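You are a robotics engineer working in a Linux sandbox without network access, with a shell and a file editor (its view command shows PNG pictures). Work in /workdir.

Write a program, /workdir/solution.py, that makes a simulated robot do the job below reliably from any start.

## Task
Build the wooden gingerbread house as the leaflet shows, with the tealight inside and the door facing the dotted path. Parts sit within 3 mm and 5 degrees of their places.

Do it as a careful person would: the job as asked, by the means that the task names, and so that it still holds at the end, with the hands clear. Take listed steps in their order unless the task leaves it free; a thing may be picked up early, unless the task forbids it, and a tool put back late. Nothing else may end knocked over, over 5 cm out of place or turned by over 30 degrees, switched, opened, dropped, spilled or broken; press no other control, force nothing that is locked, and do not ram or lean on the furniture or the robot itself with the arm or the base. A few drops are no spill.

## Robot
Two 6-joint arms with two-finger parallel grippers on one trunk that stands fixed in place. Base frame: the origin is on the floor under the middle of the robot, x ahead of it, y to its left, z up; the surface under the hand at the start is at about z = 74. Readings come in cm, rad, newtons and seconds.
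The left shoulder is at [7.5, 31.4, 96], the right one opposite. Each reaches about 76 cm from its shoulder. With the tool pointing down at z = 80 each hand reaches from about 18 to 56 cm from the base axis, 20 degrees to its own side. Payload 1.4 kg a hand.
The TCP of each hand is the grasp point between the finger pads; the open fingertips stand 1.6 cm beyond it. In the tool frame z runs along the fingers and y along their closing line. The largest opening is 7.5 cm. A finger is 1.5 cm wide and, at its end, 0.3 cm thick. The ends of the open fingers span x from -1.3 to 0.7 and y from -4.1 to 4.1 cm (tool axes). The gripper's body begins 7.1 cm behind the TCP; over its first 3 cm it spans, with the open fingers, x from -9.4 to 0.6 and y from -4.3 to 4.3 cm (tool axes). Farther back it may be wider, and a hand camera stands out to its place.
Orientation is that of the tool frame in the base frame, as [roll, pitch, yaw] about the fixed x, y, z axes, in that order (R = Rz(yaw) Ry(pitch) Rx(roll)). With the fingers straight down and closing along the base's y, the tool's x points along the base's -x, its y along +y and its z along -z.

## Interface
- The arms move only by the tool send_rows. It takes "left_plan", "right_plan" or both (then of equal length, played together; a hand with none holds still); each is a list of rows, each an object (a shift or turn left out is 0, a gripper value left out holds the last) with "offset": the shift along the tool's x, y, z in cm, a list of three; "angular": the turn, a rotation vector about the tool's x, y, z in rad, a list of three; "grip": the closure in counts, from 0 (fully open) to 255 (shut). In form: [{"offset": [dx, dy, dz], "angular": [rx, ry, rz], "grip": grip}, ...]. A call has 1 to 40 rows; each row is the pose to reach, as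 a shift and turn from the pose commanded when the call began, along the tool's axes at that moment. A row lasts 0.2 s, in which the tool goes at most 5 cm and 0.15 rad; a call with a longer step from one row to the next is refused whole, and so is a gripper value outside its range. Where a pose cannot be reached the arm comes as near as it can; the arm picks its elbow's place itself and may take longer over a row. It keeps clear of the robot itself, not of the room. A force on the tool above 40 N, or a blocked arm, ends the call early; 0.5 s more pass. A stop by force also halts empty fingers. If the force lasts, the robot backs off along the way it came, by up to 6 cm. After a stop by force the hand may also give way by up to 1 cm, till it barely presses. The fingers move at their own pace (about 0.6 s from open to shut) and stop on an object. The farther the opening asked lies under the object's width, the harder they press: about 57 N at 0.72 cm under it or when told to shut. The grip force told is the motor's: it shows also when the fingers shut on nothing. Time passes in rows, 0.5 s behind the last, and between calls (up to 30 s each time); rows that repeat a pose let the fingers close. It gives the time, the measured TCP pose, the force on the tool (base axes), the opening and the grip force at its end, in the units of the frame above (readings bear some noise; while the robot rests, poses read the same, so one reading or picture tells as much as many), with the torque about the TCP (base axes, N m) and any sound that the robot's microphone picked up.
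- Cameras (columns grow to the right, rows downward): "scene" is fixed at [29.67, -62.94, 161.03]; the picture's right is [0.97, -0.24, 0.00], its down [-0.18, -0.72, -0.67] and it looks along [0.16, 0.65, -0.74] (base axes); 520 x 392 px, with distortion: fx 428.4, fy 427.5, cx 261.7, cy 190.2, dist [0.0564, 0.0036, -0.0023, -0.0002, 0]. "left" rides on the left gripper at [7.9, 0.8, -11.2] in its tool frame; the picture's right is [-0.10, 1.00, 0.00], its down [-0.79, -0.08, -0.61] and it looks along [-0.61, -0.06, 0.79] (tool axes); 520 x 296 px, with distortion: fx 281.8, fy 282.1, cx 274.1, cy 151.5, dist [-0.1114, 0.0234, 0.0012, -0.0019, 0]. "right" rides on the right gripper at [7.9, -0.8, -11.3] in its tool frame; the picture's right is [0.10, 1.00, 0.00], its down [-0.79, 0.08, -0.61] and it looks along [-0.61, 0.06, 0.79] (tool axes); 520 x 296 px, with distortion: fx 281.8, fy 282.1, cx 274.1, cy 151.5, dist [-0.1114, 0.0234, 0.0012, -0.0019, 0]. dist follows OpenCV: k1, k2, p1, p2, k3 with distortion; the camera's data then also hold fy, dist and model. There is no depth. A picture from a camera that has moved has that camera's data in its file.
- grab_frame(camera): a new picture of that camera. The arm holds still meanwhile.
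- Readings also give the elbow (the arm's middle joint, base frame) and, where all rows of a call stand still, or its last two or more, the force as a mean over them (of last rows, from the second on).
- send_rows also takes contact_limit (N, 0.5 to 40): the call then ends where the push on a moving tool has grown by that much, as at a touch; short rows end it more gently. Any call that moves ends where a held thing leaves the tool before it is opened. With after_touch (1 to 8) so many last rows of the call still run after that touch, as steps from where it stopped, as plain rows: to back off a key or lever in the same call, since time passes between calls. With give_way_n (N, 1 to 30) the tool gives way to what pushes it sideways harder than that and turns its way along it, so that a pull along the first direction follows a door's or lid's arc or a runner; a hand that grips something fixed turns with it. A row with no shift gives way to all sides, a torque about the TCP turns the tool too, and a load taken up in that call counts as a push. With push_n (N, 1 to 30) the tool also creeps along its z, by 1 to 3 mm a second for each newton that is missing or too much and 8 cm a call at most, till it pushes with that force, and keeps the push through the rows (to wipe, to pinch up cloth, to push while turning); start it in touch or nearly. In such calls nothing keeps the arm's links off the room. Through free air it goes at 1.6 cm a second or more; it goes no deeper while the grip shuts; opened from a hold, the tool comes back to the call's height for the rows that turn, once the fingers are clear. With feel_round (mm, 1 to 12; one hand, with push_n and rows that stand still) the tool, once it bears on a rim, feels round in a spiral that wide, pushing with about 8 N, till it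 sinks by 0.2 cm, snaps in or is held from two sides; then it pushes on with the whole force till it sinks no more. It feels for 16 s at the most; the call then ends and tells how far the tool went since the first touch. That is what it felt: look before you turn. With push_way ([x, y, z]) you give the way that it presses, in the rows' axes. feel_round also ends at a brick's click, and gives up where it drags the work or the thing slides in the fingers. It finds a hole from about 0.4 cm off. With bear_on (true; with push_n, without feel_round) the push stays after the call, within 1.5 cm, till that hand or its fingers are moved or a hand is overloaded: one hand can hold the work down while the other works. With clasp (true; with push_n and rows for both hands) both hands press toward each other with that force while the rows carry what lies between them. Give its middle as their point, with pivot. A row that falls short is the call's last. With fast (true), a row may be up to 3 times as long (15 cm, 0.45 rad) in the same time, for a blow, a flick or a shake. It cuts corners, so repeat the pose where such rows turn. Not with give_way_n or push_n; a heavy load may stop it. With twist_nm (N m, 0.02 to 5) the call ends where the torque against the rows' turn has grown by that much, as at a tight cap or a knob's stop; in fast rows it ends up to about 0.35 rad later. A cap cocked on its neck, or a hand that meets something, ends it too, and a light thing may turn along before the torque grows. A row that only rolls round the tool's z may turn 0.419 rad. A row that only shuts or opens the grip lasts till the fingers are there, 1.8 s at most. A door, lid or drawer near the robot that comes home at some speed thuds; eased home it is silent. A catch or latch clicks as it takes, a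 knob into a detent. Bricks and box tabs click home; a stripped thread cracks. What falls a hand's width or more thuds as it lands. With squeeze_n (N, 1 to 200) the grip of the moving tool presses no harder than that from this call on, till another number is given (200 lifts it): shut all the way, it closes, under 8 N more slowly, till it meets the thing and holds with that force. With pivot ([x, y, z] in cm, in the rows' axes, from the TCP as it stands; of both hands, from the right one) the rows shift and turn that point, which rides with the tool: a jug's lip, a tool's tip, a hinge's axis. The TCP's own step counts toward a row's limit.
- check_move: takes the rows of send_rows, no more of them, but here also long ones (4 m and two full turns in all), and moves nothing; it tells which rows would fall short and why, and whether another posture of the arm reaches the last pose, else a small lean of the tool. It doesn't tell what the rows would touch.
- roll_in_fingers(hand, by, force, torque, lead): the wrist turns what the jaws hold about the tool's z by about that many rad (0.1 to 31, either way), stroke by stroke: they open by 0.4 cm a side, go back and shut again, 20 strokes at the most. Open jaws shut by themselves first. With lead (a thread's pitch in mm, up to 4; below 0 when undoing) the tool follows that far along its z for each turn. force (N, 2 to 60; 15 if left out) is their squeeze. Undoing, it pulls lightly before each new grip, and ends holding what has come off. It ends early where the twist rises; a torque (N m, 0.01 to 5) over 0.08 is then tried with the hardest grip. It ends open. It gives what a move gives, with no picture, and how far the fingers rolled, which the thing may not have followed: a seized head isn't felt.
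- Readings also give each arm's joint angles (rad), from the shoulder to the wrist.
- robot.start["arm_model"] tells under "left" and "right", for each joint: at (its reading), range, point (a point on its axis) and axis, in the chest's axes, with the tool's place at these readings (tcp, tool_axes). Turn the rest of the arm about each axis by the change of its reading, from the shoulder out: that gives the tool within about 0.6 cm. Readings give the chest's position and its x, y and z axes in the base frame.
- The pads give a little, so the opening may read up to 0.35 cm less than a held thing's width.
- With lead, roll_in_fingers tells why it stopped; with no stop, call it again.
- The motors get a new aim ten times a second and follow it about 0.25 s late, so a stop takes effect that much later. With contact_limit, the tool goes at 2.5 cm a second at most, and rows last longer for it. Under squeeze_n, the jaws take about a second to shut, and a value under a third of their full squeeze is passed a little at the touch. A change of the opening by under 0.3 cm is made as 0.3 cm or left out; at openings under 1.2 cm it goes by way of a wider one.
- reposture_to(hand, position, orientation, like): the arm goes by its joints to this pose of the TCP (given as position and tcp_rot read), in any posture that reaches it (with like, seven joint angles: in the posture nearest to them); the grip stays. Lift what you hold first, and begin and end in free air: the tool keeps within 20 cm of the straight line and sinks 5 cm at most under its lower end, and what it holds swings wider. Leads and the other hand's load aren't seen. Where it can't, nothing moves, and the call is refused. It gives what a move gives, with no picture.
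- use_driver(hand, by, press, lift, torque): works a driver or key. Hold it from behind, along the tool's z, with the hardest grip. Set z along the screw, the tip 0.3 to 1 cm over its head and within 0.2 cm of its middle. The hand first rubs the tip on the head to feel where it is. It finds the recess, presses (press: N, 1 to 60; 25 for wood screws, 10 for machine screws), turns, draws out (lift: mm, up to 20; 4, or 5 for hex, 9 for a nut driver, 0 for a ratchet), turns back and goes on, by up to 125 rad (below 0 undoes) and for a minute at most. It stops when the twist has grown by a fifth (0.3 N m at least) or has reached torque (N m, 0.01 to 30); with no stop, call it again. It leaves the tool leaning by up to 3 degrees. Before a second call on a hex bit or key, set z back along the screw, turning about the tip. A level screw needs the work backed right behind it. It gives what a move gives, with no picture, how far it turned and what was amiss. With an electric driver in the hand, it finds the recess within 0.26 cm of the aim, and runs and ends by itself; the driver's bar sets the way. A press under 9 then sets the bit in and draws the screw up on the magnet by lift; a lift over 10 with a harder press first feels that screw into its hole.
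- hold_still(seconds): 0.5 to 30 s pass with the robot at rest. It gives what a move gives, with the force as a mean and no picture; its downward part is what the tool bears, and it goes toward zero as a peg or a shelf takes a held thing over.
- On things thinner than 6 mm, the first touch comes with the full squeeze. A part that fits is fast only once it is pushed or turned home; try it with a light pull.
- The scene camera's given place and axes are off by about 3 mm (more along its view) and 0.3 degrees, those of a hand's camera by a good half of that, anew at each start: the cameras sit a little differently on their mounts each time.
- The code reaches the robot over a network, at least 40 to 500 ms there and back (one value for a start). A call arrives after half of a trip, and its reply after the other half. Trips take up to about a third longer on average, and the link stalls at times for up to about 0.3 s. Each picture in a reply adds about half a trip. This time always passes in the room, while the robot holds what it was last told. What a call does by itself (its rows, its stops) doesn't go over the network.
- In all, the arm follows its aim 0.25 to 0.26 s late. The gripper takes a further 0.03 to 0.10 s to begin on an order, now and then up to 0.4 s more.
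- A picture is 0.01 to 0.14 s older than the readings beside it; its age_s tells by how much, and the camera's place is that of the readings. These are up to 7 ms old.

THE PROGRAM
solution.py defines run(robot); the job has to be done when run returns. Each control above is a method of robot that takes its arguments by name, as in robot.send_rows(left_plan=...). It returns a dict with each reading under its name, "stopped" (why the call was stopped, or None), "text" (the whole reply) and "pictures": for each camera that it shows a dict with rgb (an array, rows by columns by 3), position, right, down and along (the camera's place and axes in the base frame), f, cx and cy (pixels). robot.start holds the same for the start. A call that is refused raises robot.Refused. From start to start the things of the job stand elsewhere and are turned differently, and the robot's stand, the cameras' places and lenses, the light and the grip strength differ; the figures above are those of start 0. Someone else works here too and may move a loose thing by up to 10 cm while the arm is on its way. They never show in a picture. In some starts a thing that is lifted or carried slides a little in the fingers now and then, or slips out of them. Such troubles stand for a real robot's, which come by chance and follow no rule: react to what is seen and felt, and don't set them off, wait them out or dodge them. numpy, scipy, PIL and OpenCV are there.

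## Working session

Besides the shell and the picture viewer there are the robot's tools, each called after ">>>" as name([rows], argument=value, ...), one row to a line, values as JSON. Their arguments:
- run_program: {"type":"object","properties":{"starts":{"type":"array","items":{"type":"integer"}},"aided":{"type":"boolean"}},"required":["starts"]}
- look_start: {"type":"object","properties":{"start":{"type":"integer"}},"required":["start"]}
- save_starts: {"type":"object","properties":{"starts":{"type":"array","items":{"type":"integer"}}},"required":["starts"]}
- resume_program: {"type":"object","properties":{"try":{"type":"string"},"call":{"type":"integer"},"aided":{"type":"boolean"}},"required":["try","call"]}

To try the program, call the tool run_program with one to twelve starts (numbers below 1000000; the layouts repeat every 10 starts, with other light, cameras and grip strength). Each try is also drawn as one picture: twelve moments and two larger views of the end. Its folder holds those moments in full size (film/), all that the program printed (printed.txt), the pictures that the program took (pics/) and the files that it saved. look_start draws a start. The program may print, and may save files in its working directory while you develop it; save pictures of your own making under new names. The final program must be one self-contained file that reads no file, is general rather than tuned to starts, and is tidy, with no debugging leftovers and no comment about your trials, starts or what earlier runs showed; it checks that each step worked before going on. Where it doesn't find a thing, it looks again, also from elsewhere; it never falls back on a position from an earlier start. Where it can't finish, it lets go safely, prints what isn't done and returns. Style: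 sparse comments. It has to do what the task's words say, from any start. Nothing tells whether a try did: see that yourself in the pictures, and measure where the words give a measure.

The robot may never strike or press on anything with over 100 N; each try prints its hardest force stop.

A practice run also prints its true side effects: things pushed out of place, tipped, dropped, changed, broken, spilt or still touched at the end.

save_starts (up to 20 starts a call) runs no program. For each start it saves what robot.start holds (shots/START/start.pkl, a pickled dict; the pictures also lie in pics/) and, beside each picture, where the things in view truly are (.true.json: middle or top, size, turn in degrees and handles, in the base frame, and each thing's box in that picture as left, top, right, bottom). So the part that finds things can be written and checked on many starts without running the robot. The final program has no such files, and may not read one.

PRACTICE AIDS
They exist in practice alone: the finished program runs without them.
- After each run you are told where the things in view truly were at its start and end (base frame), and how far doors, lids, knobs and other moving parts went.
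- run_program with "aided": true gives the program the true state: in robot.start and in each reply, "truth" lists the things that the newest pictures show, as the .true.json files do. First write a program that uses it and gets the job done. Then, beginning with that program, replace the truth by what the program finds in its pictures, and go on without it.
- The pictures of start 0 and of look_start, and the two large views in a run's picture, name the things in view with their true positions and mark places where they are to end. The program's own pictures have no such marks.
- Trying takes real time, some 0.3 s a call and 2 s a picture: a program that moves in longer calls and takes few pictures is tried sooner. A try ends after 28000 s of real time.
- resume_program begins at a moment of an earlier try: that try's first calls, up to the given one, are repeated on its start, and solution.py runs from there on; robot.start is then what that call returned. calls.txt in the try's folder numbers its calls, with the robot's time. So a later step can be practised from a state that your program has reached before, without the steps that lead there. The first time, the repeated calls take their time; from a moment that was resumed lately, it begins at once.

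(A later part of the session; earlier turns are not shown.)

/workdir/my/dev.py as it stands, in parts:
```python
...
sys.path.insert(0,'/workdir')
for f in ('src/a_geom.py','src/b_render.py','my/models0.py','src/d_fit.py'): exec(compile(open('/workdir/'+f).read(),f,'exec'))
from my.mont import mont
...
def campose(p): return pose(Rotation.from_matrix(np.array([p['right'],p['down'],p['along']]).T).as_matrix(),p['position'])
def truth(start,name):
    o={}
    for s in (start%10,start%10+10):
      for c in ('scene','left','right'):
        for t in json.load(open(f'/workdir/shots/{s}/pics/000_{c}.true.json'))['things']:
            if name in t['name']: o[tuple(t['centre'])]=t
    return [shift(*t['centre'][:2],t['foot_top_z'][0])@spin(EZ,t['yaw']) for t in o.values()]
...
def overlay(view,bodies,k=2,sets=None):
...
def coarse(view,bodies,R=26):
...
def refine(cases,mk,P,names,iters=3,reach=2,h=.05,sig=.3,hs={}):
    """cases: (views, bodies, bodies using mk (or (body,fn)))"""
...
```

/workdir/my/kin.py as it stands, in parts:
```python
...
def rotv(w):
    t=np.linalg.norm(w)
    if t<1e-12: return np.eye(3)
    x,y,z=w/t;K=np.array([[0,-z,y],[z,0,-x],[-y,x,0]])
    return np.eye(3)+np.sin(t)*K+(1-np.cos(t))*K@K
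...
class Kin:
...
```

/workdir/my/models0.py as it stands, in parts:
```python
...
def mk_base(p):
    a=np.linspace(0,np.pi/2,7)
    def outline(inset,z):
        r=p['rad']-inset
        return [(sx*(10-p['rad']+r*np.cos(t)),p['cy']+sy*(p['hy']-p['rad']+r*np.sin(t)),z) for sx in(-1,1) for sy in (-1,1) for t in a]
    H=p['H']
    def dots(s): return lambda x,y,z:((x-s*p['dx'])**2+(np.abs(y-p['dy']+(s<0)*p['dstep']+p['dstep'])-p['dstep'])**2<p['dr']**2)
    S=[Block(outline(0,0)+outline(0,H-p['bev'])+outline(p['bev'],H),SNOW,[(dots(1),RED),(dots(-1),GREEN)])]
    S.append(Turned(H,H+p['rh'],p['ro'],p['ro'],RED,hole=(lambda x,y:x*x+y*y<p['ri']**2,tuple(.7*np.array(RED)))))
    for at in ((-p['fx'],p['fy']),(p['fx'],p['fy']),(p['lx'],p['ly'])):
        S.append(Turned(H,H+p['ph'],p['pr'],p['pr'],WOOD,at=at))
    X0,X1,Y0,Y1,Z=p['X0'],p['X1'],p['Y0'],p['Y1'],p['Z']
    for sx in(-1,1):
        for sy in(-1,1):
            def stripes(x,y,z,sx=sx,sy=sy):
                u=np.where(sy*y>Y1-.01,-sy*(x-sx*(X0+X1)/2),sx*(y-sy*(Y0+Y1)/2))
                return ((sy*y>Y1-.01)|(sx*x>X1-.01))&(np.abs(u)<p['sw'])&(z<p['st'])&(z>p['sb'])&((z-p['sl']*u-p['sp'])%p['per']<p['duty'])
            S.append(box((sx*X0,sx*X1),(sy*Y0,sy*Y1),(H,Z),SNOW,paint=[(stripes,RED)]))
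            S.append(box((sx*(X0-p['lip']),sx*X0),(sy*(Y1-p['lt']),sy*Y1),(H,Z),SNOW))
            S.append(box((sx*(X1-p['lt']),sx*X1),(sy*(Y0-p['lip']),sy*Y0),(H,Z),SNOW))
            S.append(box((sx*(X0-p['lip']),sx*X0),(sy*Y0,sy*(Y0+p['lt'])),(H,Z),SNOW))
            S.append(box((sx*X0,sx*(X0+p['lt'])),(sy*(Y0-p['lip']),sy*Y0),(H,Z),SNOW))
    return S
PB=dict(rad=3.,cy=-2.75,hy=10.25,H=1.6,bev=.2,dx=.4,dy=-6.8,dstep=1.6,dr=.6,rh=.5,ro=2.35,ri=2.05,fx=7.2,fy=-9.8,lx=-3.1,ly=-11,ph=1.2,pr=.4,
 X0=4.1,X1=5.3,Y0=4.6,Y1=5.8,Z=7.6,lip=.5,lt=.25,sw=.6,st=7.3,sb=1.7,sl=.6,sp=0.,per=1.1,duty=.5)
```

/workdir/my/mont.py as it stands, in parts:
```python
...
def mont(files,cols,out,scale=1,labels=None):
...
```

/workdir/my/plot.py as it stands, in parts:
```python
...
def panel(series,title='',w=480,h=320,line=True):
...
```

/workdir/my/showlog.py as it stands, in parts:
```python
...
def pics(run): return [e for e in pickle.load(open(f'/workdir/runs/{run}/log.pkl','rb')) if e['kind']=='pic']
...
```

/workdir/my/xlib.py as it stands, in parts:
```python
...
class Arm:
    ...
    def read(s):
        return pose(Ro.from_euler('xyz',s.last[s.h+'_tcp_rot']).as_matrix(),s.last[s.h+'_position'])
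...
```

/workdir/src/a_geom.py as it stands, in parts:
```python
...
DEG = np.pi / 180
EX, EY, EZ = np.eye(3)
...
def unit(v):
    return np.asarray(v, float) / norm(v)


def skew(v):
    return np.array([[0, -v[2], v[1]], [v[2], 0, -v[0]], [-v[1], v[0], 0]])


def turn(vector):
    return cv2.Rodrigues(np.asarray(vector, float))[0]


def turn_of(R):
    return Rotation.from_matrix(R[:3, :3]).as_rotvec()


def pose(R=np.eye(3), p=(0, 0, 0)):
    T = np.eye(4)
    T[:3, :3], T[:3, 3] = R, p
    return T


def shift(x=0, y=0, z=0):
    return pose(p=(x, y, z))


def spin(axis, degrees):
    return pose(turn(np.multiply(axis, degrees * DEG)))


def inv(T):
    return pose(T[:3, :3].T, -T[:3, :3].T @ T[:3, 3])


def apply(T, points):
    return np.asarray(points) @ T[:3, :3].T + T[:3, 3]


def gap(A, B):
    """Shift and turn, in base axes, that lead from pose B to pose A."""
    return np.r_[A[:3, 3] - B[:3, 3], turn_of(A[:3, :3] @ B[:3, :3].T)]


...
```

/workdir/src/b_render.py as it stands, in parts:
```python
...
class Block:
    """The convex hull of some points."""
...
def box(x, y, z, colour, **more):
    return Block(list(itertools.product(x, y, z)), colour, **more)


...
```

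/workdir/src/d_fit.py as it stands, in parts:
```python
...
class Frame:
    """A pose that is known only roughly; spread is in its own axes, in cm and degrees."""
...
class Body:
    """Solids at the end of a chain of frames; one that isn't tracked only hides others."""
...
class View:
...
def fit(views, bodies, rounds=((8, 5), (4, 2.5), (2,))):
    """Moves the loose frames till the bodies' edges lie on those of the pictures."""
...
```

View /workdir/my/a.png

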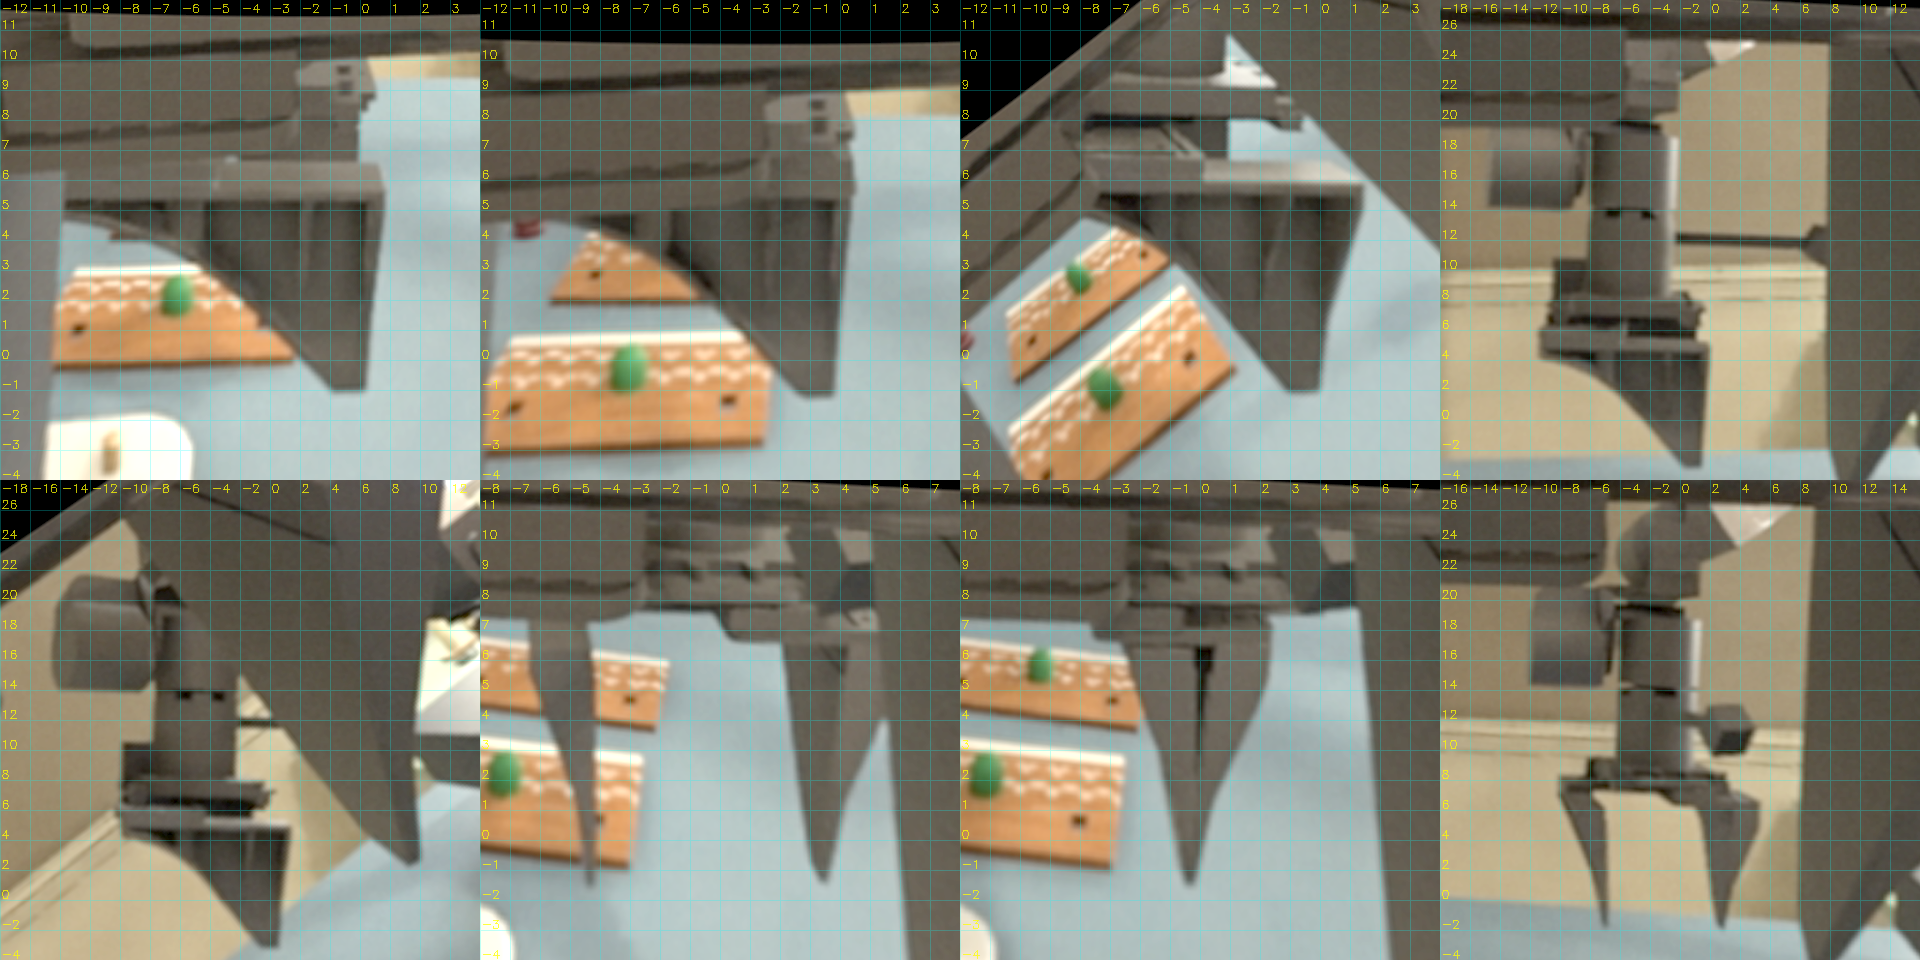

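```bash
cd /workdir; cat >> my/models0.py <<'E'
def mk_finger(p):
    def ring(z,xa,xb,yi,yo,yb=None): return [(xa,yi,z),(xb,yi,z),(xb,yo,z),(xa,yo if yb is None else yb,z)]
    a=ring(p['z0'],p['xa0'],p['xb0'],p['yi0'],p['t0']);b=ring(p['z1'],p['xa1'],p['xb1'],p['yi1'],p['t1'],p['tb1']);c=ring(p['z2'],p['xa2'],p['xb2'],p['yi2'],p['t2'],p['tb2'])
    out=[]
    for s in(1,-1):
        m=np.array([1,s,1])
        out.append([Block(np.array(a+b)*m,DARK),Block(np.array(b+c)*m,DARK)])
    return out
PF=dict(z0=1.6,xa0=-.65,xb0=.5,yi0=0,t0=.3,z1=-.9,xa1=-2.9,xb1=.55,yi1=0,t1=.8,tb1=.6,z2=-5.2,xa2=-6.8,xb2=.65,yi2=.1,t2=2.2,tb2=1.5)
E
cat >> my/dev.py <<'E'
def mount(h):
    s=1 if h=='left' else -1
    return pose(Rotation.from_matrix([[-.0975*s,-.787,-.609],[.995,-.077*s,-.060*s],[0,-.6115,.791]]).as_matrix(),(7.88,.78*s,-11.28))
E
python3 - <<'E'
from my.dev import *
cases=[]
def case(h,items):
    X=Frame(mount(h),[.17,.17,.17,.2,.2,.2]);out=[]
    for p,w in items:
        v=View(p,X);f=[Body(None,Frame(shift(0,s*w/2))) for s in(1,-1)]
        top=Body([box((-9.4,.9),(-w/2-2.8,w/2+2.8),(-10,-4.9),DARK)],Frame(np.eye(4)),tracked=False)
        out.append(([v],f+[top],[(f[0],lambda M:M[0]),(f[1],lambda M:M[1])]))
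    return out
for s in range(20):
    S=pickle.load(open(f'shots/{s}/start.pkl','rb'))
    for h in('left','right'): cases+=case(h,[(S['pictures'][h],7.5)])
n0=len(cases)
P=pics('009_start0')
cases+=case('left',[(P[i]['pic'],P[i]['wL']) for i in (2,3,4)])+case('right',[(P[i]['pic'],P[i]['wR']) for i in (26,27,28)])
print([P[i]['wL'] for i in range(6)])
P=refine(cases,mk_finger,PF,'xa0 xb0 yi0 t0 z1 xa1 xb1 yi1 t1 xa2 xb2 yi2 t2'.split(),4,reach=4,sig=.15)
P=refine(cases,mk_finger,P,'xa0 xb0 yi0 t0 z1 xa1 xb1 yi1 t1 xa2 xb2 yi2 t2'.split(),2,reach=2,sig=.15)
pickle.dump(P,open('my/PF.pkl','wb'))
G=np.array([(lambda o:np.r_[o[:3,3],turn_of(o)/DEG])(inv(c[0][0].chain[0].prior)@c[0][0].T) for c in cases]);print(G[:n0].mean(0),G[:n0].std(0));print(G[n0:]);print(cases[0][0][0].chain[0].error)
mont([overlay(cases[i][0][0],cases[i][1],1.6) for i in (2,5,n0+1,n0+5)],2,'my/a.png')
E
```

```text
[7.5, 5.7, 4.0, 2.2, 0.81, 0.0]
it 0 med 0.653 share 0.54 maxstep 0.155
it 1 med 0.172 share 0.78 maxstep 0.135
it 2 med 0.158 share 0.79 maxstep 0.046
it 3 med 0.152 share 0.79 maxstep 0.057
xa0=-0.654(16) xb0=0.552(10) yi0=0.009(4) t0=0.287(7) z1=-1.017(13) xa1=-2.882(22) xb1=0.522(13) yi1=0.064(5) t1=0.770(11) xa2=-6.716(125) xb2=0.574(19) yi2=0.469(88) t2=2.452(20)
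it 0 med 0.142 share 0.79 maxstep 0.118
it 1 med 0.142 share 0.79 maxstep 0.052
xa0=-0.646(17) xb0=0.555(11) yi0=0.015(5) t0=0.291(8) z1=-1.031(13) xa1=-2.866(22) xb1=0.529(13) yi1=0.063(5) t1=0.774(11) xa2=-6.700(139) xb2=0.559(20) yi2=0.640(90) t2=2.477(21)
[ 0.   -0.03  0.09  0.01  0.01  0.01] [0.09 0.11 0.17 0.04 0.04 0.09]
[[-0.04  0.04 -0.01  0.01  0.02  0.06]
 [-0.04  0.04 -0.01  0.01  0.02  0.06]
 [-0.04  0.04 -0.01  0.01  0.02  0.06]
 [ 0.05 -0.09 -0.05  0.03 -0.04 -0.15]
 [ 0.05 -0.09 -0.05  0.03 -0.04 -0.15]
 [ 0.05 -0.09 -0.05  0.03 -0.04 -0.15]]
[0.05 0.03 0.03 0.   0.   0.  ]
```

View /workdir/my/a.png

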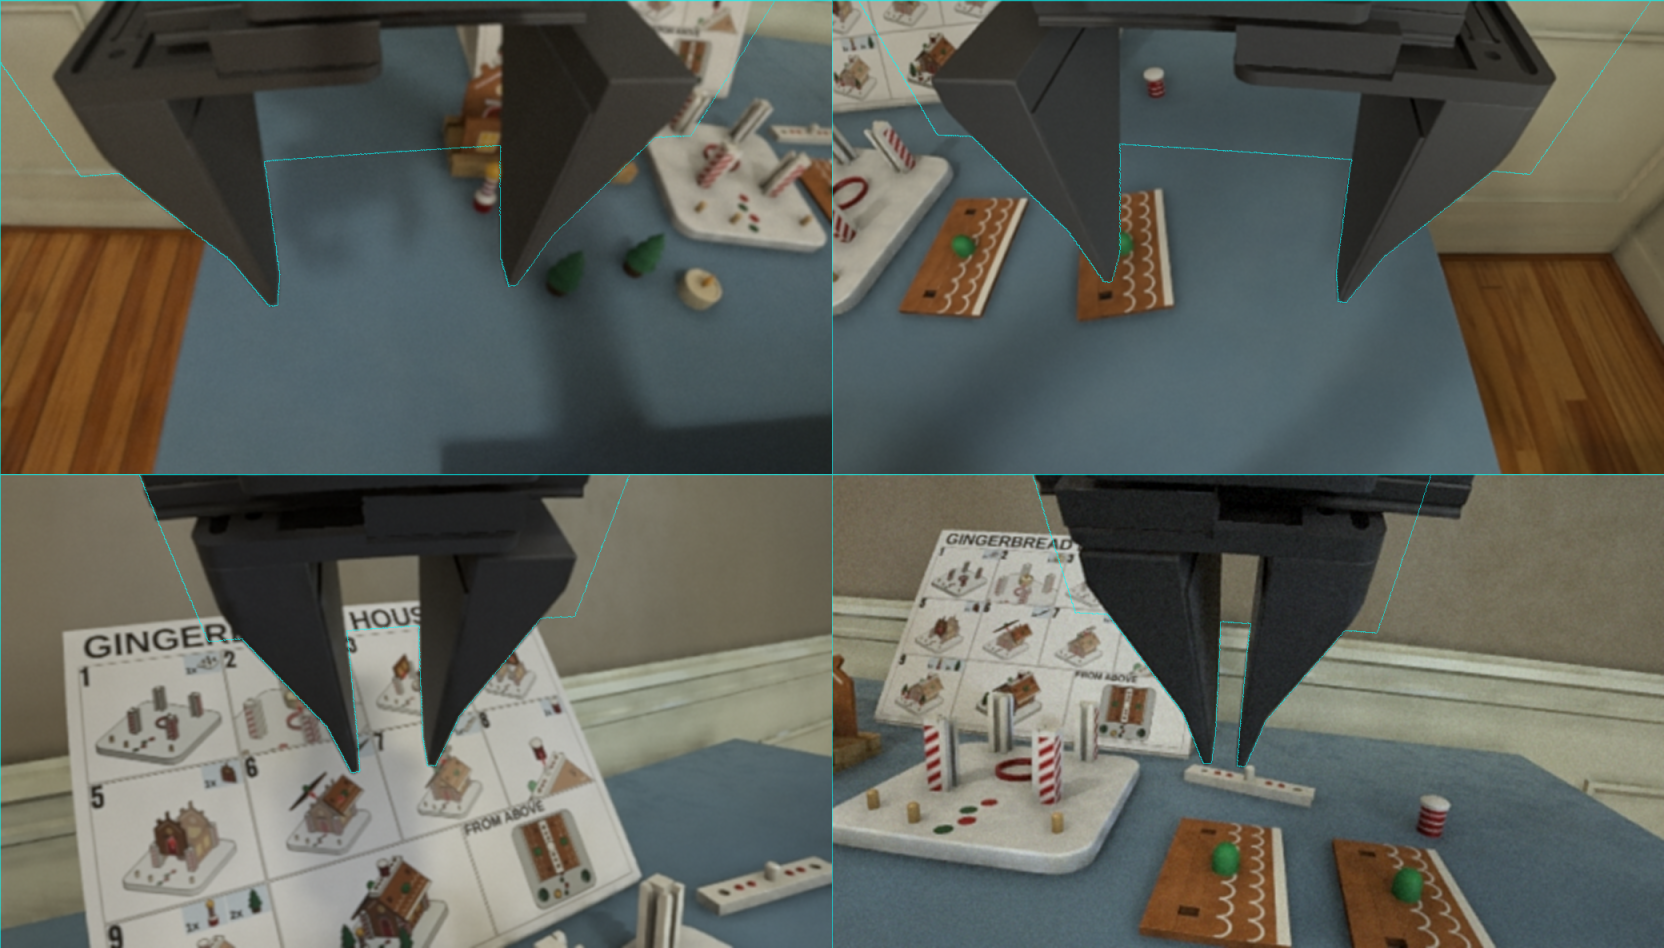

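```bash
cd /workdir; python3 - <<'E'
from my.kin import *
import pickle
np.set_printoptions(precision=4,suppress=True,linewidth=180)
for h in('left','right'):
  A=[]
  for s in range(20):
    K=Kin(pickle.load(open(f'shots/{s}/start.pkl','rb')),h)
    q=np.array([0,0,np.pi/2,np.pi/2,np.pi/2,0]);T=np.eye(4);o=[]
    for i in range(6):
        o.append(np.r_[T[:3,:3]@K.pt[i]+T[:3,3],T[:3,:3]@K.ax[i]]);R=rotv(K.ax[i]*(q[i]-K.q0[i]));T=T@pose(R,K.pt[i]-R@K.pt[i])
    T=T@K.T0;o.append(np.r_[T[:3,3],T[:3,2]]);o.append(np.r_[T[:3,0],T[:3,1]]);A.append(o)
  print(h);print(np.mean(A,0));print(np.std(A,0).max());print(K.lim.T)
E
```

```text
left
[[  5.9943  30.0014  91.9065   0.       0.      -1.    ]
 [  7.9945  29.9998  95.9965  -0.0002   1.       0.    ]
 [  7.9951  29.9987 122.3969  -0.0002   1.       0.    ]
 [ 32.4945  30.0051 128.3968  -0.0002   1.      -0.    ]
 [ 36.4455  30.0082 120.996    1.       0.0002   0.    ]
 [ 32.4949  30.0068 117.4665  -0.       0.       1.    ]
 [ 28.0945  30.0061 104.3665   0.      -0.      -1.    ]
 [ -1.      -0.0002  -0.      -0.0002   1.      -0.    ]]
0.01590321401015702
[[-2.5831 -1.5359  0.0349 -1.5359  0.0349 -2.0595]
 [ 3.0194  2.0595  3.0543  1.5359  3.1067  2.0595]]
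right
[[  6.0087 -29.9986  91.9065   0.       0.       1.    ]
 [  8.0078 -29.9958  95.9965  -0.0002   1.       0.    ]
 [  8.0086 -29.9965 122.397   -0.0002   1.      -0.    ]
 [ 32.5096 -29.9891 128.3958  -0.0002   1.      -0.    ]
 [ 36.4577 -29.9912 120.996   -1.      -0.0002  -0.    ]
 [ 32.5083 -29.9928 117.4657  -0.      -0.      -1.    ]
 [ 28.11   -29.9935 104.367   -0.      -0.      -1.    ]
 [ -1.      -0.0002   0.      -0.0002   1.      -0.    ]]
0.014416825017589783
[[-2.5831 -1.5359  0.0349 -1.5359  0.0349 -2.0595]
 [ 3.0194  2.0595  3.0543  1.5359  3.1067  2.0595]]
```

```bash
cd /workdir; cat > src/e_kin.py <<'E'


# ---------------------------------------------------------------- the arms' geometry

JOINTS = [0, 1, 3, 4, 5, 6]
SQUARE = np.array([0, 0, 1, 1, 1, 0]) * np.pi / 2
DOWN = np.diag([-1., 1, -1])


def about(axis, angle):
    K, angle = skew(axis), np.asarray(angle)[..., None, None]
    return np.eye(3) + np.sin(angle) * K + (1 - np.cos(angle)) * (K @ K)


def aimed(yaw=0, pitch=0, roll=0, twist=0):
    """A hand that points down, then leans ahead by pitch and to its left by roll."""
    return spin(EZ, yaw) @ spin(EY, -pitch) @ spin(EX, roll) @ spin(EZ, twist) @ pose(DOWN)


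class Linkage:
    """Both ways between joint angles and tool poses, for whole arrays of them."""

    def __init__(self, start, side):
        model = start['arm_model'][side]
        T = pose(np.transpose(start['chest axes']), start['chest position'])
        points, axes = [], []
        for k, angle in zip(JOINTS, SQUARE):
            point, axis = np.array(model['point'][k]), unit(model['axis'][k])
            points.append(apply(T, point))
            axes.append(T[:3, :3] @ axis)
            R = turn(axis * (angle - model['at'][k]))
            T = T @ pose(R, point - R @ point)
        flat = np.array([1, 0, 1])
        self.range = np.array(model['range'])[JOINTS]
        self.sign = np.sign([axes[0][2], axes[4][0], axes[5][2]])
        self.foot = points[0]
        wrist = np.array([points[5][0], points[3][1], points[4][2]])
        self.links = np.diff([*points[:4], wrist], axis=0) * flat
        self.hand = DOWN @ (apply(T, model['tcp']) - wrist) * flat

    def frames(self, q):
        """The places of foot, shoulder, elbow, wrist and hand joint, and the links' turns."""
        q = np.moveaxis(np.asarray(q) - SQUARE, -1, 0)
        swing = about(EZ, self.sign[0] * q[0])
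        turns = [swing] + [swing @ about(EY, angle) for angle in np.cumsum(q[1:4], axis=0)]
        steps = [R @ link for R, link in zip(turns, self.links)]
        places = self.foot + np.cumsum([0 * steps[0]] + steps, axis=0)
        turns.append(turns[-1] @ about(EX, self.sign[1] * q[4]))
        turns.append(turns[-1] @ about(EZ, self.sign[2] * q[5]) @ DOWN)
        return places, turns

    def tool(self, q):
        places, turns = self.frames(q)
        T = np.zeros(turns[-1].shape[:-2] + (4, 4))
        T[..., :3, :3], T[..., :3, 3], T[..., 3, 3] = turns[-1], places[-1] + turns[-1] @ self.hand, 1
        return T

    def joints(self, T):
        """Elbow up; not a number where the pose is too far."""
        R = T[..., :3, :3]
        wrist = T[..., :3, 3] - R @ self.hand - self.foot
        swing = np.arctan2(wrist[..., 1], wrist[..., 0])
        M = about(EZ, -swing) @ R @ DOWN
        pitch = np.arctan2(M[..., 0, 2], M[..., 2, 2])
        roll, twist = -np.arcsin(np.clip(M[..., 1, 2], -1, 1)), np.arctan2(M[..., 1, 0], M[..., 1, 1])
        first, upper, fore, last = self.links[:, 2] + 1j * self.links[:, 0]
        span = wrist[..., 2] + 1j * np.hypot(wrist[..., 0], wrist[..., 1]) - first - last * np.exp(1j * pitch)
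        with np.errstate(invalid='ignore'):
            bend = np.arccos((abs(span) ** 2 - abs(upper) ** 2 - abs(fore) ** 2) / (2 * abs(upper * fore)))
            elbow = bend - np.angle(fore / upper)
            shoulder = np.angle(span / (upper + fore * np.exp(1j * elbow)))
        q = [self.sign[0] * swing, shoulder, elbow, pitch - shoulder - elbow, self.sign[1] * roll, self.sign[2] * twist]
        return np.stack(q, -1) + SQUARE

    def slopes(self, q):
        T = self.tool(q)
        return np.transpose([gap(moved, T) / 1e-4 for moved in self.tool(q + 1e-4 * np.eye(6))])
E
sed -i "s#'src/d_fit.py')#'src/d_fit.py','src/e_kin.py')#" my/dev.py
cat >> my/models0.py <<'E'
PF=dict(z0=1.6,xa0=-.65,xb0=.55,yi0=0.01,t0=.29,z1=-1.03,xa1=-2.87,xb1=.53,yi1=0.06,t1=.77,tb1=.6,z2=-4.6,xa2=-6.15,xb2=.56,yi2=.55,t2=2.23,tb2=1.5)
FING=mk_finger(PF)
def hand_bodies(w,*chain):
    f=[Body(M,*chain,Frame(shift(0,s*w/2))) for M,s in zip(FING,(1,-1))]
    top=[box((-9.4,.7),(-w/2-2.3,w/2+2.3),(-7.1,-5.8),DARK),box((-9.4,.7),(-4.4,4.4),(-10,-7.1),DARK)]+[box((-9.4,.7),(s*w/2,s*(w/2+2.4)),(-6,-4.5),DARK) for s in(1,-1)]
    return f+[Body(top,*chain,Frame(np.eye(4)),tracked=False)]
E
python3 - <<'E'
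s=open('/workdir/my/models0.py').read()
s=s.replace("Block(outline(0,0)+outline(0,H-p['bev'])","Block(outline(p['bb'],0)+outline(0,p['bb'])+outline(0,H-p['bev'])")
s+='''
PB.update(rad=2.5,H=1.6,bev=.16,bb=.16,dr=.63,rh=.56,ro=2.33,ri=2.01,fx=7.1,fy=-9.9,lx=-3.,ly=-11.,ph=1.25,pr=.4,X1=5.42,Y1=5.93,Z=7.6,sw=.6,st=7.07,sl=.62,sp=.33,per=1.108,duty=.51,lip=.45,lt=.3,sb=1.65)
'''
open('/workdir/my/models0.py','w').write(s)
E
cat >> my/dev.py <<'E'
def start(s): return pickle.load(open(f'/workdir/shots/{s}/start.pkl','rb'))
def calib_mount(h,items):
    X=Frame(mount(h),[.17,.17,.17,.2,.2,.2])
    fit([View(p,X) for p in items],hand_bodies(7.5),((6,4),(2,),(2,)));return X.T
E
python3 - <<'E'
from my.dev import *
M=mk_base(PB);out={};cases=[]
for run,st in (('007_start7',7),('007_start2',2),('008_start1',1)):
  P=pics(run);B=truth(st,'base')[0]@shift(0,2.75);S=start(st)
  for h in('left','right'):
    K=Linkage(S,h);I=[i for i,e in enumerate(P) if e['h']==h and e['tag']!='own']
    if not I: continue
    X=calib_mount(h,[P[i]['pic'] for i in I[:6]]);dq=np.zeros(6);print(run,h,gap(X,mount(h))*[1,1,1,57,57,57]);out[run,h]=X;n=0
    for i in I:
        e=P[i];p=e['pic'];Tr=campose(p)@inv(mount(h));qr=K.joints(Tr)
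        tool=Frame(K.tool(qr+dq),[1,1,1,3,3,3]);cam=Frame(X);v=View(p,tool,cam);b=Body(M,Frame(B));hb=hand_bodies(7.5,tool)
        for x in hb:x.tracked=False
        c0=cam.T;coarse(v,[b]+hb,26 if n==0 else 10);tool.T=tool.T@cam.T@inv(c0);cam.T=c0
        fit([v],[b]+hb,((10,6),(6,4),(3,),(2,)))
        if b.matched>130 and b.share>.7 and tool.error[:3].max()<.12:
            d=K.joints(tool.T)-qr
            if n==0:dq=d
            n+=1
            if st!=1: print(i,b.edges,round(b.share,2),qr,(d*1000).round(0),tool.error*[10,10,10,57,57,57])
            out[run,i]=dict(T=tool.T,qr=qr,d=d,h=h,qc=e['qc'],tag=e['tag'])
            if st!=1 or n<3: cases.append(([v],[b]+hb,[b]))
pickle.dump(out,open('my/toolposes.pkl','wb'))
P=refine(cases,mk_base,PB,'rad bb bev dr rh ro ri ph pr X1 Y1 Z sw st sl sp per duty hy cy'.split(),3);pickle.dump(P,open('my/PB.pkl','wb'))
D=[v for k,v in out.items() if k[0]=='008_start1' and k[1]!='left'];n=np.arange(len(D))
mont([panel([(n,[1000*(d['d'][j]-D[0]['d'][j]) for d in D]),(n,[100*(d['qr'][j]-D[0]['qr'][j]) for d in D])],'true-read, read/10 j%d'%(j+1),600,260) for j in range(6)],3,'my/a.png')
E
```

```text
007_start7 left [-0.13 -0.19 -0.07  0.11 -0.11 -0.02]
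0 323 0.94 [0.58 0.93 0.92 1.1  1.57 0.06] [ 15. -44.  76. -68.  24.  10.] [0.32 0.35 0.36 0.16 0.17 0.1 ]
1 326 0.92 [0.65 0.71 1.38 0.77 1.71 0.45] [ 18. -27.  44. -46.  28.  11.] [0.27 0.35 0.29 0.17 0.15 0.1 ]
2 326 0.88 [0.86 0.45 1.86 0.43 2.   0.74] [ 29. -14.  21. -24.  35.  18.] [0.37 0.55 0.45 0.22 0.18 0.16]
3 315 0.9 [ 0.55  0.98  0.82  1.17  1.5  -0.49] [ 20. -56. 100. -84.  29.  12.] [0.3  0.43 0.32 0.17 0.16 0.11]
4 318 0.93 [0.55 0.97 0.94 1.23 1.56 0.36] [ 17. -40.  72. -69.  20.  11.] [0.27 0.4  0.39 0.21 0.16 0.13]
5 314 0.92 [0.37 0.55 1.66 0.68 1.65 0.36] [ 15. -41.  52. -48.  22.  10.] [0.37 0.31 0.59 0.16 0.15 0.1 ]
6 322 0.93 [0.32 1.   0.92 1.29 1.56 0.32] [ 16. -60. 102. -86.  20.  10.] [0.39 0.27 0.54 0.14 0.17 0.11]
7 307 0.9 [0.24 0.38 1.98 0.56 1.61 0.23] [ 18. -49.  57. -47.  18.  11.] [0.62 0.49 0.97 0.22 0.19 0.13]
8 321 0.96 [0.19 0.7  1.46 1.06 1.56 0.19] [ 13. -49.  67. -64.  16.   7.] [0.68 0.48 0.8  0.18 0.18 0.16]
9 312 0.86 [0.12 0.6  1.64 0.67 1.59 0.12] [ 11. -47.  61. -51.  14.  -1.] [0.69 0.73 1.03 0.24 0.21 0.18]
10 318 0.83 [0.1  1.01 0.89 1.32 1.57 0.1 ] [  6. -63. 107. -85.  10.  -4.] [1.12 0.78 1.05 0.27 0.28 0.25]
16 290 0.9 [0.26 0.36 1.74 0.64 1.67 0.23] [ 15. -46.  50. -38.  23.   5.] [0.59 0.67 1.01 0.17 0.18 0.19]
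18 314 0.85 [ 0.13  0.52  1.5   0.8   1.48 -0.28] [ 13. -51.  66. -55.  22.   4.] [0.94 0.8  1.08 0.21 0.18 0.19]
007_start7 right [-0.3   0.03  0.53  0.04 -0.02 -0.01]
19 320 0.92 [0.59 0.95 0.87 1.13 1.58 0.08] [ 16. -18.  34. -27.  45. -23.] [0.25 0.37 0.31 0.16 0.14 0.1 ]
20 329 0.89 [0.7  0.6  1.57 0.61 1.77 0.48] [ 18. -11.  21. -18.  46. -27.] [0.25 0.34 0.3  0.15 0.14 0.11]
21 327 0.91 [ 0.56  1.02  0.75  1.21  1.5  -0.48] [ 23. -21.  38. -28.  51. -21.] [0.39 0.48 0.32 0.19 0.18 0.12]
22 309 0.95 [0.43 0.19 2.19 0.38 1.73 0.37] [ 24. -21.  21. -15.  44. -24.] [0.59 0.51 0.9  0.17 0.19 0.16]
31 316 0.94 [ 0.15  1.    1.01  0.65  1.32 -0.48] [ 17. -25.  42. -31.  39. -27.] [0.87 0.56 0.97 0.22 0.26 0.26]
007_start2 left [-0.19  0.03 -0.    0.16 -0.08 -0.14]
0 328 0.94 [0.54 0.86 1.04 1.06 1.57 0.02] [  27.  -68.  110. -100.   47.   23.] [0.32 0.44 0.33 0.19 0.16 0.1 ]
1 330 0.91 [0.62 0.67 1.46 0.73 1.71 0.4 ] [ 32. -47.  66. -70.  52.  24.] [0.29 0.37 0.3  0.17 0.15 0.11]
2 329 0.87 [0.82 0.4  1.93 0.39 1.98 0.7 ] [ 44. -37.  44. -50.  60.  33.] [0.38 0.54 0.42 0.21 0.16 0.15]
3 316 0.91 [ 0.51  0.92  0.93  1.11  1.49 -0.51] [  32.  -74.  123. -109.   53.   25.] [0.28 0.33 0.34 0.14 0.15 0.1 ]
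4 327 0.94 [0.51 0.92 1.01 1.2  1.56 0.32] [  30.  -66.  109. -101.   45.   20.] [0.31 0.41 0.37 0.2  0.17 0.12]
5 315 0.92 [0.3  0.56 1.64 0.68 1.64 0.28] [ 22. -58.  76. -77.  43.  17.] [0.37 0.34 0.63 0.16 0.17 0.11]
6 312 0.97 [0.26 1.04 0.82 1.32 1.56 0.27] [  25.  -96.  165. -138.   44.   18.] [0.32 0.28 0.59 0.14 0.17 0.11]
7 321 0.9 [0.18 0.46 1.86 0.6  1.61 0.18] [ 23. -59.  72. -68.  40.  18.] [0.56 0.41 0.84 0.2  0.17 0.16]
8 317 0.93 [0.14 0.81 1.26 1.14 1.57 0.15] [  22.  -68.  102. -100.   42.   14.] [0.59 0.44 0.85 0.22 0.17 0.16]
14 291 0.92 [0.17 0.41 1.69 0.64 1.63 0.14] [ 18. -59.  66. -63.  39.  12.] [0.5  0.7  0.99 0.18 0.19 0.18]
16 302 0.79 [ 0.06  0.58  1.41  0.83  1.46 -0.34] [ 18. -61.  81. -77.  42.  13.] [0.87 0.99 1.07 0.2  0.2  0.2 ]
007_start2 right [ 0.1  -0.02 -0.03 -0.   -0.05 -0.04]
17 313 0.93 [0.62 1.03 0.73 1.19 1.58 0.1 ] [-17. -37.  71. -38. -31.  45.] [0.28 0.33 0.32 0.15 0.15 0.1 ]
18 329 0.84 [0.73 0.66 1.49 0.65 1.78 0.5 ] [-16. -20.  38. -17. -35.  39.] [0.29 0.35 0.34 0.17 0.17 0.11]
19 327 0.94 [ 0.59  1.1   0.59  1.27  1.5  -0.44] [-11. -46.  88. -48. -26.  49.] [0.34 0.36 0.34 0.15 0.16 0.1 ]
20 287 0.95 [0.52 0.13 2.26 0.38 1.77 0.45] [-13. -26.  29. -11. -34.  41.] [0.82 0.64 1.14 0.18 0.2  0.18]
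008_start1 left [-0.14 -0.02  0.18 -0.   -0.12 -0.04]
it 0 med 0.141 share 0.9 maxstep 0.065
it 1 med 0.124 share 0.91 maxstep 0.015
it 2 med 0.123 share 0.91 maxstep 0.006
rad=2.523(18) bb=0.246(13) bev=0.159(9) dr=0.629(3) rh=0.551(10) ro=2.341(5) ri=2.006(7) ph=1.246(13) pr=0.389(4) X1=5.429(5) Y1=5.943(5) Z=7.618(10) sw=0.599(6) st=7.077(19) sl=0.626(9) sp=0.340(13) per=1.104(4) duty=0.520(8) hy=10.246(7) cy=-2.773(7)
```

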